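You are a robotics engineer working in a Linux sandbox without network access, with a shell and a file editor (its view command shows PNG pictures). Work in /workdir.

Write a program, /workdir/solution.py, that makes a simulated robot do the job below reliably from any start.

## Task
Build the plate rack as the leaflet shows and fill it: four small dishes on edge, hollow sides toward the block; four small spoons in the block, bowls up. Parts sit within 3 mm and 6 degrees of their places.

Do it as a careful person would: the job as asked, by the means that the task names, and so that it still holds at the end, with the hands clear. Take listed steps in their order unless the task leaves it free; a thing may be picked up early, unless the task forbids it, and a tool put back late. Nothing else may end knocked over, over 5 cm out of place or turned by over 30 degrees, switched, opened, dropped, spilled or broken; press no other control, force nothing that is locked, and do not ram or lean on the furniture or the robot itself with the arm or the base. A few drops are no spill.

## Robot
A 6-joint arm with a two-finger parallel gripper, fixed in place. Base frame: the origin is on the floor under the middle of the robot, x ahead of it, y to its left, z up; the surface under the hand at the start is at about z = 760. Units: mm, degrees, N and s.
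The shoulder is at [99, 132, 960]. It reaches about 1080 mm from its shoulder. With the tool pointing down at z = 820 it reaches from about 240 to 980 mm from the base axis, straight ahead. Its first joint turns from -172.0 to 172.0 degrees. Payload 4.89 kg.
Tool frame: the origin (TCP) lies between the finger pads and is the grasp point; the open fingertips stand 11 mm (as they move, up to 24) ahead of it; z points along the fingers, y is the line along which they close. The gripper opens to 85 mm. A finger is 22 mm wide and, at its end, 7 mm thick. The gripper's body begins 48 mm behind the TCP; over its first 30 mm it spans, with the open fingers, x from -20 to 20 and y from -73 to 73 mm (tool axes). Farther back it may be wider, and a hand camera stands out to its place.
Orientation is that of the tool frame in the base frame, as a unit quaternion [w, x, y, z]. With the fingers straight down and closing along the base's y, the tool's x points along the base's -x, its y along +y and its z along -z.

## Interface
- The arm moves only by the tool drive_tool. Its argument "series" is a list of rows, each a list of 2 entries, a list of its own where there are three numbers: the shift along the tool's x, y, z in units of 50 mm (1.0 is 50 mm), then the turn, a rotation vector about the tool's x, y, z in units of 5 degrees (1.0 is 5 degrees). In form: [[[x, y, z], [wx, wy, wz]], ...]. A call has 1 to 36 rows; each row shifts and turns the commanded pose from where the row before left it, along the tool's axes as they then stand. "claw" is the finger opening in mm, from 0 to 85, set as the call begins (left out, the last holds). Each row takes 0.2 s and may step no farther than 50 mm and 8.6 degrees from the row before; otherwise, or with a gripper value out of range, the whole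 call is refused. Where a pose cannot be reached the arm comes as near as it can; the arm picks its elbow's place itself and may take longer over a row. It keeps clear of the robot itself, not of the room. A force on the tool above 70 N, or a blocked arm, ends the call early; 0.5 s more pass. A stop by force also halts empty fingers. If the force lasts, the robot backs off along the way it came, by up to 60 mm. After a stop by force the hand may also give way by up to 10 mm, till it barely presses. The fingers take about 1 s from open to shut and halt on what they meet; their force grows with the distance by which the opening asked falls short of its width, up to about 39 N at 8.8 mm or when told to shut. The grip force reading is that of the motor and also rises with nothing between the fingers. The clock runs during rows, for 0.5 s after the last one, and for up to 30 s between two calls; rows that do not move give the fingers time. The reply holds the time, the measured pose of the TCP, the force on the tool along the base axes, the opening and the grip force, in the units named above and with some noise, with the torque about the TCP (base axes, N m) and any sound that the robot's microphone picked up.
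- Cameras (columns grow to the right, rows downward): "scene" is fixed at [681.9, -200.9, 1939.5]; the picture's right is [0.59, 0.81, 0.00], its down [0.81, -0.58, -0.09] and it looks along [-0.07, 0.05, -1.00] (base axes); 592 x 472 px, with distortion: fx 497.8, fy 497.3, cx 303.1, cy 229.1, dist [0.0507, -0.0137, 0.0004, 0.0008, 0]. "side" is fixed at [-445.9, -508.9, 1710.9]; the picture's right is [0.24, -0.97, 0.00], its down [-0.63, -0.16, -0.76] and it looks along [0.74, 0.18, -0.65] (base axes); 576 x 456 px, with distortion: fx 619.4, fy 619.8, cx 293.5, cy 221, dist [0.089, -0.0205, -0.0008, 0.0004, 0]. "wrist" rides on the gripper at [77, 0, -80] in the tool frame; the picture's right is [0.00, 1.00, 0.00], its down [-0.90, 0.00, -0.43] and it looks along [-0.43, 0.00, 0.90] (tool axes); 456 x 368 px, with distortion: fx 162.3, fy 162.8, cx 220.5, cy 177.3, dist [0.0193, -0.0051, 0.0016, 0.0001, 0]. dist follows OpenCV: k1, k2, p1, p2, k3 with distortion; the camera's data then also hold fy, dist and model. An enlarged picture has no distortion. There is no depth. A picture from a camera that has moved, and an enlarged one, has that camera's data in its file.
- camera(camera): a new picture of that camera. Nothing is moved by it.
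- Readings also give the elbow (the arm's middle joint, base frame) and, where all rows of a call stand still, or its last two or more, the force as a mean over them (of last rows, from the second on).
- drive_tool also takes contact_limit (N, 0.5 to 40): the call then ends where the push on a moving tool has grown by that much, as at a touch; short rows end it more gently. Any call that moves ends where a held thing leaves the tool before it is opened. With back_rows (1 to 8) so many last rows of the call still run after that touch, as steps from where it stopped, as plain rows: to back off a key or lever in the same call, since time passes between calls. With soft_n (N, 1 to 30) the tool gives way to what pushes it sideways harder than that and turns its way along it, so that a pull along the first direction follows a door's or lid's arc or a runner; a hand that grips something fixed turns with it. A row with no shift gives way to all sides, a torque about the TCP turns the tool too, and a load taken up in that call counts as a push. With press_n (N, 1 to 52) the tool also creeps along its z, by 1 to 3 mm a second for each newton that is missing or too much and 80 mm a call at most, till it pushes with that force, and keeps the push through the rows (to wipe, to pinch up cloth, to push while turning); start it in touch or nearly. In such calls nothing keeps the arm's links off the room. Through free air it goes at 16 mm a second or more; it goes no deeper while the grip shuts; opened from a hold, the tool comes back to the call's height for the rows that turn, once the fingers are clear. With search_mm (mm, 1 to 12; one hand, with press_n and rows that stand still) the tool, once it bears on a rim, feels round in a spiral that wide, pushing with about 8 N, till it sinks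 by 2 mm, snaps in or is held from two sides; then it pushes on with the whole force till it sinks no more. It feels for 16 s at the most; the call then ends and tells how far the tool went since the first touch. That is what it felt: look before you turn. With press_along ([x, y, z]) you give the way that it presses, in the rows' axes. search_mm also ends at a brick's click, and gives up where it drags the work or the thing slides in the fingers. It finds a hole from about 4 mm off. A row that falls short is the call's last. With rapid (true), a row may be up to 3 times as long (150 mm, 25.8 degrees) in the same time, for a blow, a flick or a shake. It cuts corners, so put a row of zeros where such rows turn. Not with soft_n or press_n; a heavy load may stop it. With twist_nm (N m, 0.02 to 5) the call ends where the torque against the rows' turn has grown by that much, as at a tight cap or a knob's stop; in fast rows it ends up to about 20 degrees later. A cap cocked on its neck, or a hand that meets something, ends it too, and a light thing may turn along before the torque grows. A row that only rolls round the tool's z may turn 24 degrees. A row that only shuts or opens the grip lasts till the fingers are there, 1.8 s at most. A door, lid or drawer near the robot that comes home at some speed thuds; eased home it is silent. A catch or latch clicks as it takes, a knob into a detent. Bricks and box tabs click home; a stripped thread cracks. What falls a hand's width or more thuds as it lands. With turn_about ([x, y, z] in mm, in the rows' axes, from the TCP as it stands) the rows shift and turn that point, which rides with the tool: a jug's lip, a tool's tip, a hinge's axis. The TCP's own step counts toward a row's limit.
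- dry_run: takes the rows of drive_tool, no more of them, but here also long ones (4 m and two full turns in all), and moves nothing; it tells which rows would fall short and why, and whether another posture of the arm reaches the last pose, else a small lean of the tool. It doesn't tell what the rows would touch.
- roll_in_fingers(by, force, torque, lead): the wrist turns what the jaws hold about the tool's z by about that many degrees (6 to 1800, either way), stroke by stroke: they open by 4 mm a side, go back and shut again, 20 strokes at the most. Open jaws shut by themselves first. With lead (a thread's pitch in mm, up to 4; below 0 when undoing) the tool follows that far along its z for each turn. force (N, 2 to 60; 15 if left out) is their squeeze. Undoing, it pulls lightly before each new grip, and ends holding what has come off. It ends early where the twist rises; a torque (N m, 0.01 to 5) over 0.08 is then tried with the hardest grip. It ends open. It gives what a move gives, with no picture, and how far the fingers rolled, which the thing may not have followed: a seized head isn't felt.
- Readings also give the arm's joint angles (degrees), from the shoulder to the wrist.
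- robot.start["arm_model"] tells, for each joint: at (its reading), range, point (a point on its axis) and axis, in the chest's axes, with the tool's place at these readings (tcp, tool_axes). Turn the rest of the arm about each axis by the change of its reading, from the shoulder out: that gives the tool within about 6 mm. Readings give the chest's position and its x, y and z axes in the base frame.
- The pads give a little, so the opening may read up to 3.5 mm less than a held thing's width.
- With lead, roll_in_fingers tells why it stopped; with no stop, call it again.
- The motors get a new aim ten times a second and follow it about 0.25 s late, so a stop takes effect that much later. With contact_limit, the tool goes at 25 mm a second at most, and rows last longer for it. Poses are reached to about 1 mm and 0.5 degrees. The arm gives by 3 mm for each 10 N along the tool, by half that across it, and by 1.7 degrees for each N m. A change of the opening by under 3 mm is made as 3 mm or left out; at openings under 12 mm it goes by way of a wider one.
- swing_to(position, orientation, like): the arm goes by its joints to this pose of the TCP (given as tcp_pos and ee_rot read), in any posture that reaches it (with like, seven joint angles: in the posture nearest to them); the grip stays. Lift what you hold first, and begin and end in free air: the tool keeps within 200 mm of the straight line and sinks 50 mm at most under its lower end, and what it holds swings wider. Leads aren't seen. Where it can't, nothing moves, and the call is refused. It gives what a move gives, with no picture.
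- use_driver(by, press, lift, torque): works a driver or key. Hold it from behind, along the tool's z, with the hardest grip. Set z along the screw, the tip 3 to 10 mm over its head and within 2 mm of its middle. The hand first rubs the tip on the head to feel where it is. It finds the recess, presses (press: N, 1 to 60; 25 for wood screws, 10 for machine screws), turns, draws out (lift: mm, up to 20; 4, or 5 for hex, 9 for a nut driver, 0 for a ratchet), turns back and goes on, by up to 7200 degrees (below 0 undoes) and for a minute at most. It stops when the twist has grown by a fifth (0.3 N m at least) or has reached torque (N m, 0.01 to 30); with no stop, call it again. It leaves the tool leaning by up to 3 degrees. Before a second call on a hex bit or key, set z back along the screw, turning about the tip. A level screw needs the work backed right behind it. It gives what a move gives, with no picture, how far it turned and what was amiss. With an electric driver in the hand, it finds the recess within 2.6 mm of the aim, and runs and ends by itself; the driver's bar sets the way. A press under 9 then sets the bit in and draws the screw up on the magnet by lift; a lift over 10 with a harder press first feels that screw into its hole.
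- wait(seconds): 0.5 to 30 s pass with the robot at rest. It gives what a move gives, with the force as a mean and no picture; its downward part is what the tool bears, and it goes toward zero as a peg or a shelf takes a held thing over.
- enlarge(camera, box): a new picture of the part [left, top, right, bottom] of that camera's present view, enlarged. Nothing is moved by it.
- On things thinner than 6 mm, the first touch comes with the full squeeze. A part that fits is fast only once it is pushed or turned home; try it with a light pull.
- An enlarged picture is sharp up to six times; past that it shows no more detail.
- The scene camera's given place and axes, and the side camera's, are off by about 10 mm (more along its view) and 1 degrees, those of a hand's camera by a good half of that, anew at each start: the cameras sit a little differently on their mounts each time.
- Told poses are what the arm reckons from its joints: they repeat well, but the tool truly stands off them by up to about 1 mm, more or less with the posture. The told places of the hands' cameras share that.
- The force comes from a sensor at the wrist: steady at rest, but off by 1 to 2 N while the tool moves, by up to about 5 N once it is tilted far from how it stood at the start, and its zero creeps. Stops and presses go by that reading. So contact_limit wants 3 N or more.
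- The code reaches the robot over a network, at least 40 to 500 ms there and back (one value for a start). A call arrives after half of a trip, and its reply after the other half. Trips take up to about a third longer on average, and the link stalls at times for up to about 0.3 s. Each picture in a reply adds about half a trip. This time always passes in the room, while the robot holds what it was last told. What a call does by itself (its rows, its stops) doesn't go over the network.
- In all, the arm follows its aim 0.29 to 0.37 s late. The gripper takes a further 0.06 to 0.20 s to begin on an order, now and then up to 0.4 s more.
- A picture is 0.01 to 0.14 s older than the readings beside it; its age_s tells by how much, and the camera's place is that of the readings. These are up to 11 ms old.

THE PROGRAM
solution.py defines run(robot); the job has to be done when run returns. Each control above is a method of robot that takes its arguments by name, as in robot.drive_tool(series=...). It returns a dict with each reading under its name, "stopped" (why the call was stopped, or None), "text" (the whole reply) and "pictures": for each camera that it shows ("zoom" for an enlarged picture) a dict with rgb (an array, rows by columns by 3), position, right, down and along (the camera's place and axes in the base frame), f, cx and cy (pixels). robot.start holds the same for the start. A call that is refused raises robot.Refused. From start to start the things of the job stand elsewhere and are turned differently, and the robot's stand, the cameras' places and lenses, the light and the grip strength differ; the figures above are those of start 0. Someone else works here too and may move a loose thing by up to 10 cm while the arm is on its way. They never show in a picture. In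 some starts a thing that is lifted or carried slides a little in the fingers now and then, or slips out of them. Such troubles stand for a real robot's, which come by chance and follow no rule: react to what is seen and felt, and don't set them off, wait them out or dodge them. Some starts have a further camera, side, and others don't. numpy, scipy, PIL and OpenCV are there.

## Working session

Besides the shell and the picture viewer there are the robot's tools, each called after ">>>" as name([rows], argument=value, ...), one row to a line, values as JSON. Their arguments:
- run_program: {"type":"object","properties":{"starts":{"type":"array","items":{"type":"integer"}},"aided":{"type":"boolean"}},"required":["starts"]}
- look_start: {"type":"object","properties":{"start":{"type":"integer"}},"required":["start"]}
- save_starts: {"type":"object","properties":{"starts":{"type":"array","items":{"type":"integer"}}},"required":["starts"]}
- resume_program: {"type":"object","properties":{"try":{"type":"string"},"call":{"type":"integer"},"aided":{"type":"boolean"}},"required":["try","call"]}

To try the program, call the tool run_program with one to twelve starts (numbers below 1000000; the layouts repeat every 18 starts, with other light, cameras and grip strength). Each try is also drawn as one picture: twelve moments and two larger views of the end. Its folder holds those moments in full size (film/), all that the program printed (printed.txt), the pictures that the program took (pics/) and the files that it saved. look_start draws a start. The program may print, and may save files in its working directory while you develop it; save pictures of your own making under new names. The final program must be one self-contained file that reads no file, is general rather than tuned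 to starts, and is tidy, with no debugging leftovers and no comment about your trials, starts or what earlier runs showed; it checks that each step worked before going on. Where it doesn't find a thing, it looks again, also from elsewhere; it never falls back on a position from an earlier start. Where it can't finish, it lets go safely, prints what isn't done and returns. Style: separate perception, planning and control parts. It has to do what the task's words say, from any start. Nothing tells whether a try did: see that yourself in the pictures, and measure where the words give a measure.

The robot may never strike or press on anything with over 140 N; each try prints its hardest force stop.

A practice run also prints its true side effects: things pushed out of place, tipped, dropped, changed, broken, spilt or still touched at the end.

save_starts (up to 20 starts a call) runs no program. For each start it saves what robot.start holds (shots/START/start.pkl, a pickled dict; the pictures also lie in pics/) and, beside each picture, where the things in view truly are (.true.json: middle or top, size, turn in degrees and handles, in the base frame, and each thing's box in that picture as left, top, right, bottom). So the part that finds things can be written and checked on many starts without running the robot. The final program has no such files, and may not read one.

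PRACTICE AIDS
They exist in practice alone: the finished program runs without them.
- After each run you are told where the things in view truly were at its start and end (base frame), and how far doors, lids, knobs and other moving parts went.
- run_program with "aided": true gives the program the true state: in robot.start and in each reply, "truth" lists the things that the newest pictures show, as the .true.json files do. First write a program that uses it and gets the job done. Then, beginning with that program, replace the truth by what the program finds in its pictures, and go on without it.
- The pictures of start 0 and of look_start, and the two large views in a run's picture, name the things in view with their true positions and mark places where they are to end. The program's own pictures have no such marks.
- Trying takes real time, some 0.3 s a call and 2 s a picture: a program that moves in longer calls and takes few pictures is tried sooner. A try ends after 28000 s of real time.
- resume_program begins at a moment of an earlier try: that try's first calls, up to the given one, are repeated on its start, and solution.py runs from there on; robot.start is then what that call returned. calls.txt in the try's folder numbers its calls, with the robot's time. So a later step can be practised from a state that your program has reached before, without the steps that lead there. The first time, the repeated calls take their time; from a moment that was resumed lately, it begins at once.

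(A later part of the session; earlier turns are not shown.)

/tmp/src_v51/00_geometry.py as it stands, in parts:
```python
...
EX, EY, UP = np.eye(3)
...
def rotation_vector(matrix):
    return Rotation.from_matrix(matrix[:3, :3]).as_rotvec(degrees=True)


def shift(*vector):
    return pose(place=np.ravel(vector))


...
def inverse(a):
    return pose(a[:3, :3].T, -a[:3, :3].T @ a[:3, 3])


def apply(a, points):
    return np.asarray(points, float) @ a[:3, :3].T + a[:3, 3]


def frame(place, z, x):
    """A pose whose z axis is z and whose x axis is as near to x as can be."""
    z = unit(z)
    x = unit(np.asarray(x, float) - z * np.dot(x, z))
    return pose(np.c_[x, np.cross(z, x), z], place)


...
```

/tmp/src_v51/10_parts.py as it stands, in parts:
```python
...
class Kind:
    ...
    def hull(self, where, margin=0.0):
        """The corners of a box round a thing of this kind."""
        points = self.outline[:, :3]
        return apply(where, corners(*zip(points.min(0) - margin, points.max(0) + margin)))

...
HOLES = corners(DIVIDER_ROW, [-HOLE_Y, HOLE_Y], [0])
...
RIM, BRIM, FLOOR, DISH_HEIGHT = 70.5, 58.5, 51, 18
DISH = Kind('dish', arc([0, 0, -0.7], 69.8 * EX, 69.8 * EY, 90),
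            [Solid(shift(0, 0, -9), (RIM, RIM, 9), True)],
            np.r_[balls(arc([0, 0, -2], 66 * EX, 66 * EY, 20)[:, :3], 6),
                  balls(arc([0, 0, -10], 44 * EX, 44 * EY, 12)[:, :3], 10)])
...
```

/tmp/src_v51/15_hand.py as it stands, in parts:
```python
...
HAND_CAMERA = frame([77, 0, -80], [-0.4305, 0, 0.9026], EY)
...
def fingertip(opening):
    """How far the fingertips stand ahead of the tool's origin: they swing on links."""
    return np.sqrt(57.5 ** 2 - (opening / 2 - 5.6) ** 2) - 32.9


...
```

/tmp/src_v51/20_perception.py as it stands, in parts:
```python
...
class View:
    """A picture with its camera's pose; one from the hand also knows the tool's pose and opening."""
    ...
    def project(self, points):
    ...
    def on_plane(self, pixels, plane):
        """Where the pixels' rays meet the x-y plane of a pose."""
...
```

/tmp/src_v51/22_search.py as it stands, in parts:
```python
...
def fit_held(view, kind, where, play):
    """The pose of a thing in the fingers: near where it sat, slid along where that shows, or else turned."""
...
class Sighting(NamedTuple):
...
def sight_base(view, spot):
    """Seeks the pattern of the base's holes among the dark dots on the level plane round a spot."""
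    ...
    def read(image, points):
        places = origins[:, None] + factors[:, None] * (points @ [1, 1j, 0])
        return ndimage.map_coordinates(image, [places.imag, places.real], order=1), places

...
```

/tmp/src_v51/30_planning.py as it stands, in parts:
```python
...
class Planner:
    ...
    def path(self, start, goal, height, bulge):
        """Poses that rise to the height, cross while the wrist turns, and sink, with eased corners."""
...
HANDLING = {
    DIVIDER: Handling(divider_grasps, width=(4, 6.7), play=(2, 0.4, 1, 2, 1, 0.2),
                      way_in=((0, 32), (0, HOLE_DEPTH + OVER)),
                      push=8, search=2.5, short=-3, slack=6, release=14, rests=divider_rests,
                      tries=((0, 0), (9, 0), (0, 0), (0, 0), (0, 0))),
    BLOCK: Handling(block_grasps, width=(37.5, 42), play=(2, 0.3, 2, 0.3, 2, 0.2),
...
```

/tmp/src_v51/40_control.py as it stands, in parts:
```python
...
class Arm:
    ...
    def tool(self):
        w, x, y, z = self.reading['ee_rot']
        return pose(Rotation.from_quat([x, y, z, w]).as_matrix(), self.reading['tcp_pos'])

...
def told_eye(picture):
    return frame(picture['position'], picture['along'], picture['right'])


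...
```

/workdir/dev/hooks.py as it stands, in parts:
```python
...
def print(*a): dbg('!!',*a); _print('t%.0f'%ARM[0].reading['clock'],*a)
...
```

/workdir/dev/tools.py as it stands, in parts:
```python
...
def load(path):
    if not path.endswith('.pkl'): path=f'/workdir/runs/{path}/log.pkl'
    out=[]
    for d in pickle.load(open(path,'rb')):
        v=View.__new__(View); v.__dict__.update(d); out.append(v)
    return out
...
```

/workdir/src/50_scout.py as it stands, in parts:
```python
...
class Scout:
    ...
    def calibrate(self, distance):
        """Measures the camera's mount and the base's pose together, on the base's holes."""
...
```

View /workdir/pics/a.png

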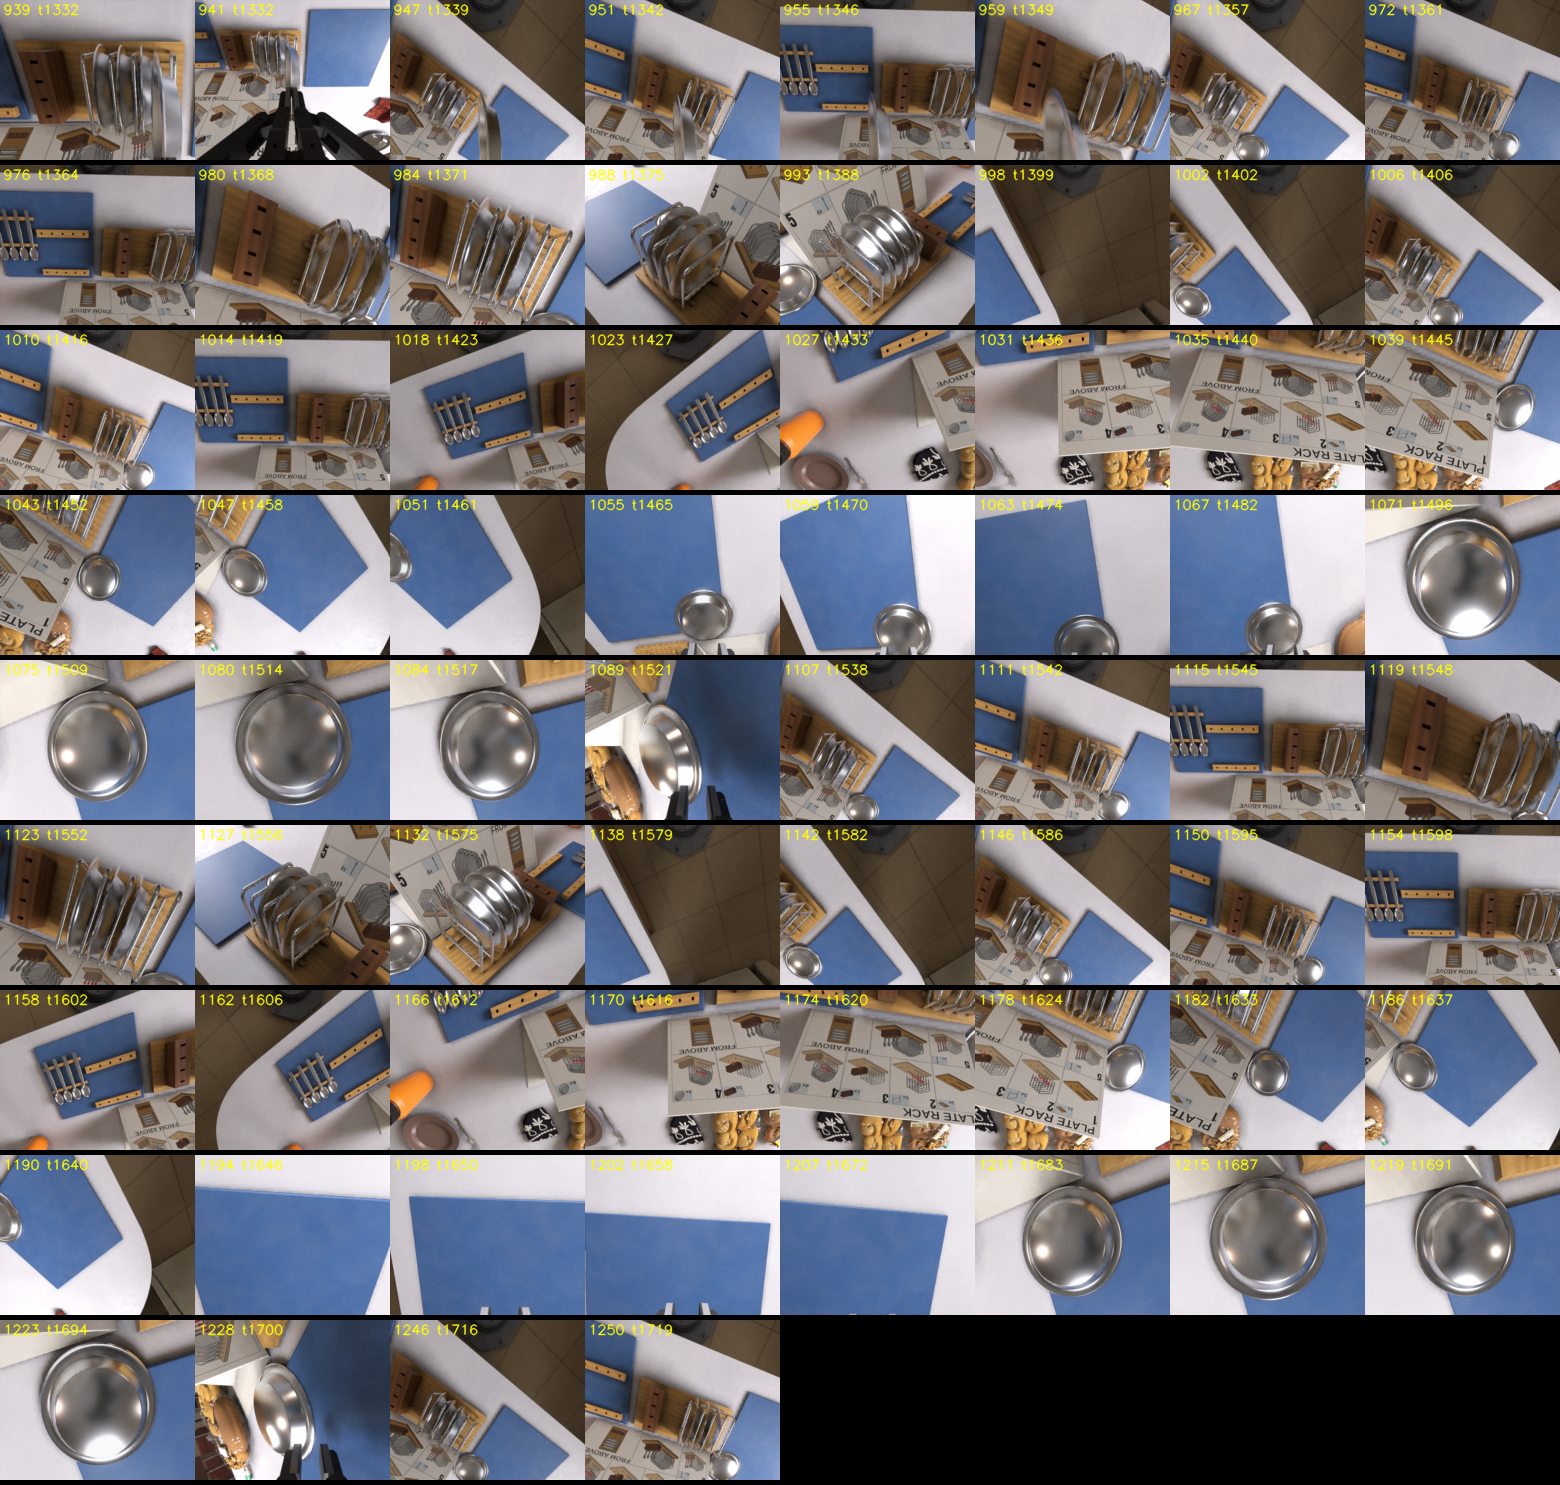

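View /workdir/pics/b.png

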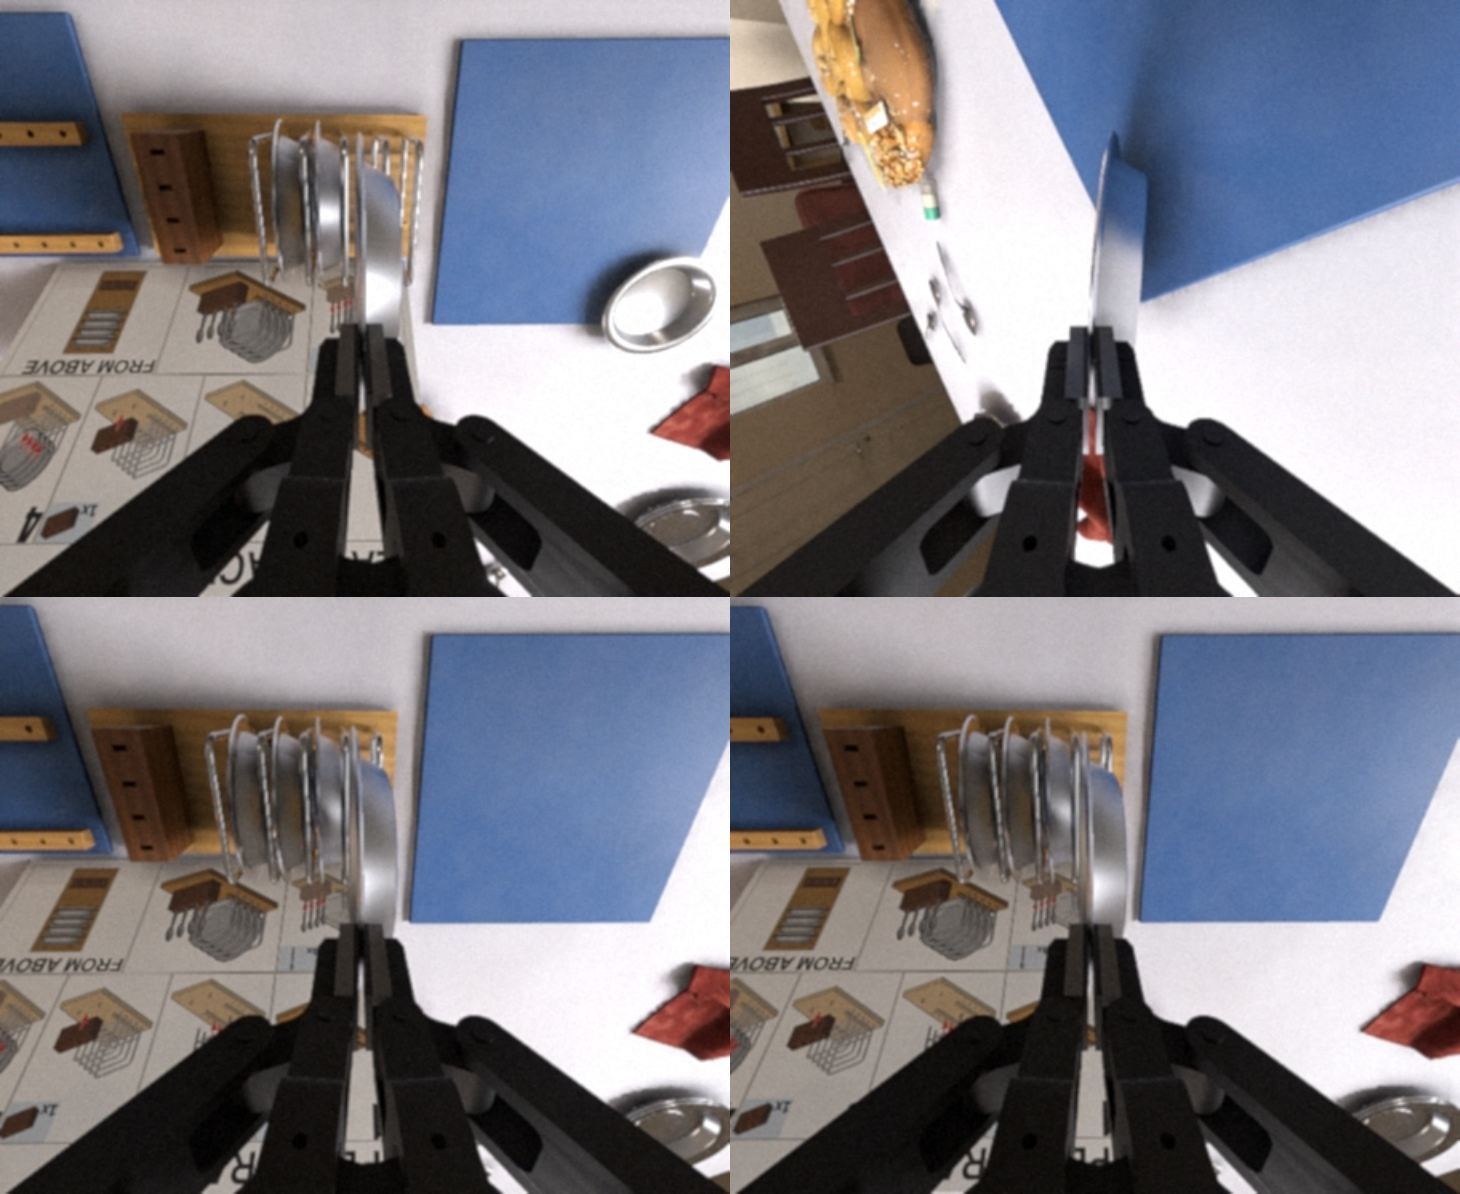

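```bash
cd /workdir && cat > dev/t61.py <<'EOF'
exec(open('/workdir/dev/tools.py').read().split("if __name__")[0])
import multiprocessing as mp
def pics(run):
    out=[]
    for f in sorted(glob.glob(f'/workdir/runs/{run}/pics/*zoom.json'),key=lambda f:int(os.path.basename(f).split('_')[0])):
        out.append((int(os.path.basename(f).split('_')[0]),f,json.load(open(f))))
    return out
def view(p,mount=HAND_CAMERA,opening=85):
    d=dict(p[2],rgb=cv2.imread(p[1][:-4]+'png')[...,::-1]); tool=told_eye(d)@inverse(HAND_CAMERA)
    return View(d,tool@mount,tool,opening)
def mount_of(run):
    P=pics(run); v=view(P[0]); spot=v.on_plane(v.size/2,shift(0,0,780))[0]; base=sight_base(v,spot).pose
    s=[x for x in (sight_base(view(p),base[:3,3]) for p in P[1:6]) if x]; m,base,e=calibrate(s,base)
    near=[p for p in P[6:40] if np.linalg.norm(np.array(p[2]['position'])-apply(base,0.7*HOLES.mean(0)))<250][:5]
    s=[x for x in (sight_base(view(p,m),base[:3,3]) for p in near) if x]; m,base,e=calibrate(s,base)
    return m,base
def job(run):
    m,base=mount_of(run); out=[]
    for p in pics(run):
        if abs(p[2]['f']-216)>9: continue
        v=view(p,m,2.0); rs=[]
        for side in (1,-1):
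            held=frame([0,-side,fingertip(2)+BRIM+0.5],-side*EY,-UP)
            w=View(dict(f=162.3,cx=220.5,cy=177.3,rgb=np.zeros((368,456,3),np.uint8)),v.eye)
            mid=w.project(DISH.hull(v.tool@held,25)); mid=(mid.min(0)+mid.max(0))/2
            rs.append((abs((v.size[0]/2-v.centre[0])/v.focal[0]-(mid[0]-220.5)/162.3),held))
        err,held=min(rs,key=lambda x:x[0])
        if err>0.06: continue
        r=fit_held(v,DISH,v.tool@held,HANDLING[DISH].play)
        over=np.linalg.norm(apply(inverse(base),v.tool[:3,3])[:2]-[-60,0])<110
        out.append((run,p[0],over,r.quality,rotation_vector(inverse(v.tool@held)@r.pose)[2],held,m))
    return out
if __name__=='__main__':
    runs=sorted(os.path.basename(r) for r in glob.glob('/workdir/runs/05[04]_*'))
    with mp.Pool(2) as p: R=p.map(job,runs,1)
    pickle.dump(R,open('/tmp/dishloads.pkl','wb'))
    for o in R:
        if o: print(o[0][0],' '.join('%s%.2f'%('R' if x[2] else '',x[3]) for x in o))
EOF
time python3 dev/t61.py
```

```text
050_start100 0.45 R0.00 R0.00 0.00 R0.01 R0.00 0.01 0.00 0.02 0.44 R0.40 0.63 R0.39 0.72 R0.56 0.66 R0.74
050_start103 0.03 0.05 0.08 0.66 R0.68 0.74 R0.74 0.78 R0.74 0.83 R0.69
050_start104 0.01 0.02 0.02 0.58 R0.51 0.66 R0.59 0.64 R0.48 0.82 R0.77
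050_start106 0.04 0.04 0.03 0.53 R0.24 0.84 R0.41 R0.44 0.47 0.00 R0.47
050_start107 0.00 0.46 0.42 R0.05 R0.12 0.03 R0.04 R0.00
050_start108 0.01 0.01 0.03 0.61 R0.59 0.63 R0.58 0.75 R0.56 0.81 R0.57
050_start109 0.00 0.00 0.00 0.08 R0.38 0.38 R0.38 0.64 R0.39 0.64 R0.73
050_start98 0.44 R0.40 R0.02 0.43 R0.01 R0.02 0.02 R0.00 R0.41 0.04 R0.01 R0.44 0.46 R0.02 R0.11
050_start99 0.00 0.02 0.01 0.58 R0.73 0.59 R0.57 0.70 R0.65 0.84 R0.65
054_start111 0.03 0.01 0.04 0.52 R0.78 0.82 R0.44 0.76 R0.66 0.90 R0.68
054_start113 0.00 R0.00 R0.00 0.01 R0.01 R0.00 0.01 R0.00 R0.02 0.04 R0.00 R0.00 0.21 R0.00 R0.02
054_start114 0.04 0.03 0.04 0.61 R0.55 0.07 0.53 R0.53 0.78 R0.45 0.01 R0.07 R0.09 R0.00
054_start115 0.02 R0.44 0.40 R0.44 R0.00 R0.46 0.44 R0.41 0.41 R0.00 R0.40
054_start118 0.02 0.00 0.02 0.47 0.61 R0.73 0.81 R0.71 0.61 R0.73
054_start120 0.01 0.01 0.02 0.47 R0.56 0.69 R0.63 0.73 R0.49 0.58 R0.63
054_start121 0.05 0.01 0.03 0.74 R0.64 0.81 0.84 R0.67 0.76 R0.63 0.64 R0.72
real	0m35.514s
user	0m56.703s
sys	0m4.722s
```

```bash
cd /workdir && md5sum solution.py && cat src/[0-9]*.py | md5sum && wc -l src/*.py && ls runs && df -h /workdir | tail -1
```

```text
6c004a3b81a506fe4c3a1eea4c0a510b  solution.py
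6c004a3b81a506fe4c3a1eea4c0a510b  -
   119 src/00_geometry.py
   198 src/10_parts.py
    33 src/15_hand.py
   175 src/20_perception.py
   316 src/22_search.py
   479 src/30_planning.py
   164 src/40_control.py
   260 src/50_scout.py
   280 src/60_build.py
  2024 total
050_start100
050_start101
050_start103
050_start104
050_start105
050_start106
050_start107
050_start108
050_start109
050_start110
050_start98
050_start99
051_start0
051_start1
051_start10
051_start11
051_start2
051_start3
051_start4
051_start5
051_start6
051_start7
051_start8
051_start9
052_start12
052_start13
052_start14
052_start15
052_start16
052_start17
052_start18
052_start19
052_start20
052_start21
052_start22
052_start23
053_start24
053_start25
053_start26
053_start27
053_start28
053_start29
053_start30
053_start31
053_start32
053_start33
054_start111
054_start112
054_start113
054_start114
054_start115
054_start116
054_start117
054_start118
054_start119
054_start120
054_start121
054_start122
/dev/vda        252G  8.2G   74G  11% /
```

```bash
cd /workdir && sed -n 1,700p src/60_build.py
```

```text
# ----------------------------------------------------------------------------------------
# The job: building
# ----------------------------------------------------------------------------------------

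PATIENCE = 14   # how many mishaps in a row are borne


class Builder:
    """Works through the leaflet's steps."""

    def __init__(self, robot):
        self.arm, self.bench = Arm(robot), Bench()
        self.pilot = Pilot(self.arm, self.bench)
        self.scout = Scout(self.pilot)
        self.plan = self.origin = self.spot = None

    def build(self):
        self.scout.begin()
        mishaps, fewest, upset = 0, len(PLACES), None
        while self.bench.free_places():
            place = self.bench.next_place()
            try:
                if upset:
                    self.recover(upset, give_back=mishaps % 3 == 0)
                else:
                    self.bring(place)
                upset = None
            except Mishap as mishap:
                print(f'{place.kind.name.capitalize()}: {mishap}.')
                mishaps, upset = mishaps + 1, place.kind
                if self.pilot.load:
                    self.spot = self.arm.tool[:3, 3]
                if mishaps > PATIENCE:
                    raise Mishap(f'a {place.kind.name} could not be set in') from mishap
            if len(self.bench.free_places()) < fewest:
                mishaps, fewest = 0, len(self.bench.free_places())
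        self.pilot.rise()

    def bring(self, place):
        """Fills a place; on the way, things may have to be laid down elsewhere."""
        for _ in range(4):
            if not self.pilot.load:
                self.pick(place)
            if self.plan.direct:
                self.deliver(place)
                return self.release(place)
            self.lay_down()
        raise Mishap('no grasp takes it to its place')

    def holds(self):
        if self.pilot.load is None:
            return False
        least, most = HANDLING[self.pilot.load.kind].width
        return (EMPTY if self.plan.grasp.rough else least) < self.arm.opening < most

    def get_clear(self):
        """Raises the hand; fingers that carry no load are opened first."""
        arm, pilot = self.arm, self.pilot
        arm.rest()
        if arm.opening < EMPTY:
            pilot.load = None
        if not pilot.load and arm.aim[2, 3] < self.bench.table + 300:
            self.let_go(arm.opening + 10)
        pilot.rise()

    def recover(self, kind, give_back):
        """Gets clear, and looks anew at whatever may have changed."""
        pilot = self.pilot
        self.get_clear()
        self.scout.find_base()
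        if pilot.load and (give_back or not self.holds()):
            self.give_back()
        if not pilot.load:
            self.bench.admit(self.scout.review(kind))
            self.scout.survey(kind, self.spot)
            if kind is DIVIDER:
                self.scout.seek_leaning()

    def let_go(self, opening):
        self.arm.grip(min(opening, 85))
        self.pilot.load = None
        self.pilot.withdraw(self.arm.aim @ shift(0, 0, -45))

    def give_back(self):
        """Sets the load down where it was taken, or else on a free spot further along the row."""
        pilot, load, handling = self.pilot, self.pilot.load, HANDLING[self.pilot.load.kind]
        for aside in sorted(range(-240, 241, 30), key=abs):
            tool = shift(aside * self.bench.leaflet[:3, 0]) @ self.origin @ inverse(load.pose)
            bulk = moved_balls(shift(0, 0, 10) @ tool @ load.pose, load.kind.balls)
            free = distances(bulk, self.bench.things()).min() > 0
            if (free or not aside) and pilot.go(shift(0, 0, handling.lift + 40) @ tool):
                self.spot = tool[:3, 3]
                self.arm.creep(shift(0, 0, -20 if aside else 0) @ tool)
                return self.let_go(max(handling.release, self.arm.opening + 8))
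        raise Mishap('no way was found to put it back')

    def pick(self, place):
        """Takes a fallen part if the others are too few, else the nearest that can be taken."""
        bench = self.bench
        self.scout.weed(place.kind)
        things = [thing for thing in bench.loose if thing.kind is place.kind]
        enough = sum(not thing.fallen for thing in things) >= len(bench.free_places(place.kind))

        def rank(thing):
            order = -thing.quality if thing.fallen else apart(thing.pose, bench.base)[0]
            return bench.doubts(thing), thing.fallen == enough, order

        for thing in sorted(things, key=rank):
            if thing in bench.loose and self.scout.inspect(thing):
                plans = GraspPlanner(self.pilot.kinematics, bench, thing).plans(place)
                if self.make_room(thing, place, plans[0].merit if plans else -np.inf) or self.take_by(thing, plans):
                    return
            elif bench.lacks(place.kind):
                self.spot = thing.pose[:3, 3]
                raise Mishap('one is not where it was seen')
        raise Mishap('none can be taken')

    def make_room(self, thing, place, merit):
        """Takes the block away from where it was laid out, if it hems in a fallen thing; tells whether it did."""
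        bench, kinematics = self.bench, self.pilot.kinematics
        blocks = [other for other in bench.loose if other.kind is BLOCK and other is not thing and not other.fallen]
        if not blocks or not thing.fallen or merit > -12:
            return False
        plans = GraspPlanner(kinematics, bench, thing, blocks[0]).plans(place)
        return bool(plans) and plans[0].merit > merit + 10 and self.scout.inspect(blocks[0]) \
            and self.take_by(blocks[0], GraspPlanner(kinematics, bench, blocks[0]).asides())

    def take_by(self, thing, plans):
        """Takes a thing by the first plan to which there is a route, at best one whose goal is surely in reach.

        Tells whether there was one.
        """
        base, plans = self.bench.base, plans[:8]
        sure = (plan for plan in plans if self.pilot.reaches(base @ plan.goal @ inverse(plan.grasp.held)))
        for plan in itertools.chain(sure, plans):
            if self.pilot.go(thing.pose @ plan.grasp.tool @ shift(0, 0, -40), plan.grasp.opening):
                self.take(thing, plan)
                return True
        return False

    def take(self, thing, plan):
        arm, bench, handling, grasp = self.arm, self.bench, HANDLING[thing.kind], plan.grasp
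        tool, self.spot = thing.pose @ grasp.tool, thing.pose[:3, 3]
        bench.failed_grasps.append(tool)
        self.scout.confirm(thing)
        near = tool @ shift(0, 0, -fingertip(grasp.opening) - 4)
        arm.move(near, 8)
        arm.settle(near, [[0, 0, fingertip(grasp.opening)]])
        if not arm.creep(tool, grasp.slack):
            raise Mishap('the fingers met something beside it')
        held = shift((inverse(arm.tool) @ tool)[:3, 3] * [1, 0, 1]) @ grasp.held
        self.plan, self.origin = plan, arm.tool @ held
        bench.loose.remove(thing)
        if not thing.fallen:
            bench.vacated.append(thing)
        for nip in grasp.nips:
            arm.grip(nip)
            if arm.reading['grip_force'] < 12:
                break
            self.hoist([shift(0, 0, 15)])
        arm.grip(0)
        if not self.hoist(plan.way_up):
            raise Mishap('it does not come up')
        self.pilot.load = Thing(thing.kind, held)
        arm.move(shift(0, 0, handling.lift - 25) @ arm.aim, 15)
        if not self.holds():
            raise Mishap('it is not in the fingers as it should be')
        bench.failed_grasps.pop()
        if not grasp.rough and not self.scout.measure_load() and arm.opening < EMPTY:
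            raise Mishap('it has left the fingers')

    def hoist(self, motions):
        arm = self.arm
        return arm.follow(lines([arm.aim] + [motion @ arm.aim for motion in motions], 5, 3), contact_limit=12)

    def lay_down(self):
        """Lays the load on its rest."""
        load, rest = self.pilot.load, self.bench.base @ self.plan.goal
        for _ in range(2):
            if not self.pilot.go(shift(0, 0, 28) @ rest @ inverse(load.pose)):
                raise Mishap('no way was found to lay it down')
            if not self.plan.grasp.rough:
                self.scout.check_load()
        self.arm.creep(shift(0, 0, -3) @ rest @ inverse(load.pose), push=4)
        self.let_go(self.plan.grasp.opening)
        self.bench.loose.append(Thing(load.kind, rest, FALLEN[load.kind], SURE))

    def deliver(self, place):
        arm, load, handling, base = self.arm, self.pilot.load, HANDLING[place.kind], self.bench.base

        def carrying(along, up, across=0.0):
            return base @ shift(along, across, up) @ self.plan.goal @ inverse(load.pose)

        if not self.pilot.go(carrying(*handling.way_in[0])):
            raise Mishap('no way was found to carry it')
        if place.kind is SPOON:
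            base = self.scout.sight_slots()
        else:
            self.scout.follow_base(3 if place.kind is DISH else 0)
            base = self.bench.base
        self.scout.check_load()
        if Planner(self.pilot.kinematics, self.bench.solids()).clearance(carrying(0, 0)) < -15:
            raise Mishap('it sits too far off in the fingers')
        *approach, (ahead, high), (_, low) = handling.way_in
        for step in approach:
            self.edge_in(carrying(*step))
        for along, across in handling.tries:
            self.edge_in(carrying(ahead + along, high, across))
            sunk = self.lower(carrying(along, low, across), carrying(along, handling.short, across), along < 5)
            if sunk and self.scout.load_stays(place):
                return
            arm.move(shift(0, 0, carrying(0, high)[2, 3] - arm.aim[2, 3]) @ arm.aim, 6)
            if handling.search:
                self.scout.follow_base()
                base = self.bench.base
            self.scout.check_load()
        raise Mishap('it does not go in')

    def edge_in(self, goal):
        if not self.arm.creep(goal, 4):
            raise Mishap('it met something on its way in')

    def lower(self, over, goal, on_seat):
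        """Feels the load down; tells whether it went into its seat.  One that touches early has slid in the fingers."""
        arm, load, handling = self.arm, self.pilot.load, HANDLING[self.pilot.load.kind]
        arm.creep(over)
        if arm.tool[2, 3] < over[2, 3] + 2:
            hull = load.kind.hull(load.pose)
            arm.settle(over, hull[np.argsort(apply(over, hull)[:, 2])[:4]])
            sunk = arm.creep(goal, handling.slack, handling.push)
            if not sunk and on_seat and handling.search and self.holds():
                arm.search(handling.search, handling.push)
        if arm.opening < handling.width[0]:
            raise Mishap('it has left the fingers')
        early, down = arm.tool[2, 3] - over[2, 3] + OVER, downhill(arm.tool)
        if early > 20:
            raise Mishap('it met something on its way in')
        if early > 2 and down[2] < -0.3:
            load.pose = inverse(arm.tool) @ shift(min(early / -down[2], 15) * down) @ arm.tool @ load.pose
        return on_seat and apart(arm.tool, goal)[0] < handling.slack

    def release(self, place):
        bench = self.bench
        self.let_go(HANDLING[place.kind].release)
        bench.built.append(place)
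        self.spot = (bench.base @ place.pose)[:3, 3]
        if HANDLING[place.kind].search:
            self.scout.follow_base()
        filled = len(bench.built)
        self.scout.review(place.kind)
        if len(bench.built) < filled:
            raise Mishap('one is not in its place')
        if not bench.free_places(place.kind):
            bench.loose = [thing for thing in bench.loose if thing.kind is not place.kind]

    def give_up(self):
        """Sets down what is held, where it was taken or else right here, and takes the hand clear."""
        arm, pilot = self.arm, self.pilot
        with suppress(Mishap):
            self.get_clear()
            if pilot.load:
                self.give_back()
        with suppress(Mishap):
            if pilot.load:
                arm.creep(shift(0, 0, self.bench.table + 25 - arm.aim[2, 3]) @ arm.aim, push=4)
                self.let_go(arm.opening + 10)
            pilot.rise()


def run(robot):
    builder = Builder(robot)
    try:
        builder.build()
    except Mishap as mishap:
        builder.give_up()
        left = Counter(place.kind.name for place in builder.bench.free_places())
        missing = ', '.join(f'{count} x {name}' for name, count in left.items()) or 'nothing'
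        print(f'Not done, since {mishap}. Not on the rack: {missing}.')
```

```bash
cd /workdir && cat src/50_scout.py
```

```text
# ----------------------------------------------------------------------------------------
# The job: looking round
# ----------------------------------------------------------------------------------------

SLANTS = ((45, -45), (75, -20), (20, -75))  # pairs of directions from which to look into a row of things


class Scout:
    """Takes the camera round the table and keeps the bench up to date."""

    def __init__(self, pilot):
        self.pilot, self.arm, self.bench, self.camera = pilot, pilot.arm, pilot.bench, Camera(pilot.arm)

    def begin(self):
        rise = max(self.bench.table + 400 - self.arm.aim[2, 3], 1)
        self.arm.travel([shift(0, 0, rise) @ self.arm.aim], claw=85)
        self.seek_base()
        self.calibrate(470)
        self.survey()
        self.calibrate(230)

    def overlook(self, spot, half):
        """A picture from high above of the square round a spot, or None if the arm can't get there."""
        for lean in (0.15, 0.35, 0.55, 0.75):
            attitude = frame(spot, lean * level(spot) - UP, -level(spot))
            tool = view_pose(self.camera.mount, spot, 480 * np.hypot(1, lean), attitude)
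            if self.pilot.planner.clearance(tool) > 22 and self.pilot.go(tool, 85):
                return self.camera.look(apply(frame(spot, UP, level(spot)), corners([-half, half], [-half, half], [0])))
        return None

    def seek_base(self):
        """Looks where the overhead camera suggests the base, then all round."""
        picture = self.arm.call('camera', camera='scene')['pictures']['scene']
        view, top = View(picture, told_eye(picture)), shift(0, 0, self.bench.table + BASE_HEIGHT)
        survey = Survey([view], view.on_plane(view.centre, top)[0], 650)
        hints = survey.candidates(BASE.outline, top, LAID_OUT[BASE].turns, 2)
        ring = [apply(top, radius * heading(degrees)) for radius in (550, 800) for degrees in range(-90, 91, 30)]
        for spot in [hint[:3, 3] for _, hint in hints] + ring:
            view = self.overlook(spot, 240)
            sighting = view and sight_base(view, spot)
            if sighting:
                self.bench.base = sighting.pose
                return
        raise Mishap('the base was not found')

    def calibrate(self, distance):
        """Measures the camera's mount and the base's pose together, on the base's holes."""
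        bench = self.bench
        for _ in range(4):
            sightings, target = [], apply(bench.base, 0.7 * HOLES.mean(0))
            for tool in self.pilot.planner.circuit(self.camera.mount, target, distance, self.pilot.extras()):
                if self.pilot.go(tool):
                    sighting = sight_base(self.camera.look(BASE.hull(bench.base, distance / 10)), bench.base[:3, 3])
                    if sighting:
                        bench.base = sighting.pose
                        sightings.append(sighting)
            if len(sightings) < 4:
                self.seek_base()
                continue
            mount, base, error = calibrate(sightings, bench.base)
            if error < distance / 130:
                self.camera.mount, bench.base, bench.table = mount, base, base[2, 3] - BASE_HEIGHT
                return
        raise Mishap('the hand camera could not be measured')

    def sweep(self, further, count):
        """Pictures along an arc round the robot that runs so much further out than the base."""
        middle = self.bench.base[:3, 3]
        radius = np.hypot(*middle[:2]) + further
        angles = bearing(middle) + np.degrees(170 / radius) * np.arange(-count, count + 1)
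        if bearing(self.arm.aim[:3, 3]) > bearing(middle):
            angles = angles[::-1]
        views = [self.overlook(radius * heading(degrees) + middle[2] * UP, 230) for degrees in angles]
        return [view for view in views if view]

    def survey(self, upset=None, spot=None):
        """Finds the leaflet and the loose parts, and looks further afield while some are lacking.

        A part of the kind 'upset' may have fallen near the spot.
        """
        bench, views = self.bench, self.sweep(0, 3)
        for further, radius in ((260, 370), (-130, 720), (400, 720)):
            views += self.sweep(further, 3)
            if bench.leaflet is None:
                found = find(Survey(views, bench.base[:3, 3], 400), LEAFLET, LAID_OUT[LEAFLET], bench.table, 5)
                bench.leaflet = found[0].pose if found else None
            if bench.leaflet is not None:
                around_spot = upset and Survey(views, spot, radius, crisp=upset is SPOON)
                self.take_stock(Survey(views, bench.base[:3, 3], 720), around_spot, upset)
                if not any(map(bench.lacks, HANDLING)):
                    return
        if bench.leaflet is None:
            raise Mishap('the leaflet was not found')

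    def take_stock(self, survey, around_spot, upset):
        """Lists the loose things: first those that have stayed, then the plainest kinds.  Each claims its room."""
        bench = self.bench
        known, bench.loose = [thing for thing in bench.loose if thing.quality == SURE or not bench.doubts(thing)], []
        bench.admit([thing if thing.quality == SURE else examine(survey.views, thing.kind, thing.lie, thing.pose)
                     for thing in known if thing.lie is not LEANING])
        for kind in (BLOCK, DISH, SPOON, DIVIDER):
            if kind is upset or bench.lacks(kind):
                found = find(survey, kind, LAID_OUT[kind], bench.table, 16, bench.known())
                if upset:
                    area = around_spot if kind is upset else survey
                    found += find(area, kind, FALLEN[kind], bench.table, 12, bench.known())
                bench.admit(found)

    def seek_leaning(self):
        """A divider that leans on a standing one is lost in it from above; slanting views tell the two apart."""
        bench = self.bench
        plain = [thing for thing in bench.loose if thing.kind is DIVIDER and (not thing.fallen or thing.quality > 0.6)]
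        if len(plain) >= len(bench.free_places(DIVIDER)):
            return
        groups = [thing.pose for thing in plain if not thing.fallen], [thing.pose for thing in bench.rack()[1:]]
        for asides, supports in itertools.product(SLANTS, filter(None, groups)):
            views = self.side_views(DIVIDER, supports, supports[0][:3, 0], asides)
            fits = [fit_leaning(views, support, bench.table) for support in supports if len(views) == 2]
            for result in sorted(fits, key=lambda result: -result.quality):
                found = Thing(DIVIDER, result.pose, LEANING, result.quality)
                if found.quality > LEANING.least and not bench.doubts(found):
                    bench.loose = [thing for thing in bench.loose if not (thing.fallen and thing.overlaps(found))]
                    bench.loose.append(found)
                    return

    def find_base(self):
        """Measures the base anew, with whatever is on it."""
        bench = self.bench
        tops = [moved_outline(place.pose, BLOCK.outline) for place in bench.built if place.kind is BLOCK]
        rack = Kind('rack', np.concatenate([BASE.outline] + tops), [])
        lie = LAID_OUT[BASE]._replace(turns=range(0, 360, 3), least=0.35)
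        found = find(Survey(self.sweep(0, 1), bench.base[:3, 3], 400), rack, lie, bench.table, 5)
        if not found:
            raise Mishap('the base was not found again')
        bench.base = min((found[0].pose @ twin for twin in BASE.twins), key=lambda where: apart(where, bench.base)[1])
        views = self.views_of(BASE.hull(bench.base, 10), 330)
        first, second = (fit_rack([view], bench.base, bench.built).pose for view in views)
        bench.base = blend(first, second, 0.5)

    def views_of(self, points, distance, count=2, opening=None):
        """Near pictures of the points, from so many sides."""
        extras = self.pilot.extras(opening)
        choices = self.pilot.planner.viewpoints(self.camera.mount, points.mean(0), distance, count, extras)
        for tools in itertools.islice(choices, 8):
            first = np.argmin([apart(tool, self.arm.aim)[0] for tool in tools])
            views = [self.camera.look(points) for tool in tools[first:] + tools[:first] if self.pilot.go(tool, opening)]
            if len(views) == count:
                return views
        raise Mishap('no way was found to a near view')

    def inspect(self, thing):
        """Measures a loose thing from near by; tells whether it is there."""
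        sides = 4 if thing.fallen or thing.kind is DIVIDER else 2
        result = measure(self.views_of(thing.kind.hull(thing.pose, 12), 220, sides, opening=20), thing)
        buried = Thing(thing.kind, result.pose).points[:, 2].min() < self.bench.table - 7
        if buried or result.quality < thing.lie.least * (0.6 if thing.quality == SURE else 0.85):
            self.bench.loose.remove(thing)
            self.bench.phantoms.append(thing)
            return False
        thing.pose = result.pose
        if not self.bench.leans(thing):
            self.bench.loose = [other for other in self.bench.loose if other is thing or not thing.overlaps(other)]
        return True

    def weed(self, kind):
        """If more of a kind are listed than are needed, the least sure of the fallen ones gets a near look."""
        things = [thing for thing in self.bench.loose if thing.kind is kind]
        unsure = [thing for thing in things if thing.fallen and thing.quality < SURE]
        if unsure and len(things) > len(self.bench.free_places(kind)):
            with suppress(Mishap):
                self.inspect(min(unsure, key=lambda thing: thing.quality))

    def confirm(self, thing):
        """Checks from where the hand is that the thing has stayed in its place."""
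        view = self.camera.look(thing.kind.hull(thing.pose, 8))
        if fit([view], thing.kind.outline, thing.pose, (1, 1, 1, 0.5, 0.5, 0.5), (4, 2), 0.7).quality < 0.3:
            self.bench.phantoms.append(thing)
            raise Mishap('it is no longer where it was seen')

    def follow_base(self, least=0.0):
        """Keeps up with the base, which slides easily; shifts below 'least' are put down to the view."""
        bench = self.bench
        result = fit_rack([self.camera.look(BASE.hull(bench.base, 10))], bench.base, bench.built)
        moved = np.abs(BASE.hull(result.pose) - BASE.hull(bench.base)).max()
        if result.quality < (0.48 if moved > 2 else 0.3):
            raise Mishap('the base has moved')
        if moved > least:
            bench.base = result.pose

    def sight_slots(self):
        """The base's pose as the block's slots show it from here."""
        base, seat = self.bench.base, STEPS[1][0].pose
        view = self.camera.look(BLOCK.hull(base @ seat, 10))
        result = fit([view], moved_outline(seat, BLOCK.outline), base, (2, 2, 0, 0, 0, 1), about=base @ seat)
        if result.quality < 0.35:
            raise Mishap('the base has moved')
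        return result.pose

    def view_load(self):
        load = self.pilot.load
        if load.kind is not SPOON:
            return self.camera.look(load.kind.hull(self.arm.tool @ load.pose, 25))
        view = self.camera.look(apply(self.arm.tool @ load.pose, corners([-85, 45], [-10, 10], [-8, 8])))
        view.opening = None
        return view

    def measure_load(self):
        """Measures how the load sits in the fingers; tells whether it is seen there."""
        load, view = self.pilot.load, self.view_load()
        result = fit_held(view, load.kind, view.tool @ load.pose, HANDLING[load.kind].play)
        seen = result.quality > 0.3 and self.arm.opening > EMPTY
        if seen:
            load.pose, load.quality = inverse(view.tool) @ result.pose, result.quality
        return seen

    def check_load(self):
        if not self.measure_load():
            raise Mishap(f'the {self.pilot.load.kind.name} is not seen in the fingers')

    def load_stays(self, place):
        """Tells whether the load, sunk into its place, still sits in the fingers as it did."""
        if place.kind is DISH:
            return True
        load, view = self.pilot.load, self.view_load()
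        where = view.tool @ load.pose
        rows = above(self.bench.base[2, 3] + place.sunk, where, held_outline(load.kind, where, view))
        return fit([view], rows, where, (2, 1, 1, 2, 2, 1), (5, 2), 0.7).quality > 0.7 * min(load.quality, 0.65)

    def view_from(self, azimuth, points):
        """A slanting picture of the points, or None if the arm can't get there."""
        tools = self.pilot.planner.vantages(self.camera.mount, points.mean(0), 290, azimuth, self.pilot.extras())
        return self.camera.look(points) if any(map(self.pilot.go, itertools.islice(tools, 6))) else None

    def side_views(self, kind, poses, across, asides):
        """Slanting pictures of a row of things, so far aside from the way that crosses it toward the robot."""
        points = np.concatenate([kind.hull(where, 15) for where in poses])
        front = bearing(across * np.sign((self.pilot.kinematics.foot - points.mean(0)) @ across))
        return [view for view in (self.view_from(front + aside, points) for aside in asides) if view]

    def review(self, kind):
        """Looks at the rack from two sides, and from others while a part is missed.

        The places for that kind which are no longer filled become free; what has fallen into free ones is returned.
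        """
        bench, places = self.bench, [place for place in PLACES if place.kind is kind]
        seen, looked = {}, False
        for asides in SLANTS:
            views = self.side_views(kind, [bench.base @ place.pose for place in places], bench.base[:3, 1], asides)
            for place in places if views else []:
                result, looked = fit_standing(views, place, bench.base), True
                if result.quality > STANDING[kind]:
                    seen.setdefault(place, result.pose)
            if looked and all(place in seen for place in places if place in bench.built):
                break
        if not looked:
            raise Mishap('no way was found to a view of the rack')
        bench.built = [place for place in bench.built if place in seen or place.kind is not kind]
        return [Thing(kind, where, FALLEN[kind], SURE) for place, where in seen.items() if place not in bench.built]
```

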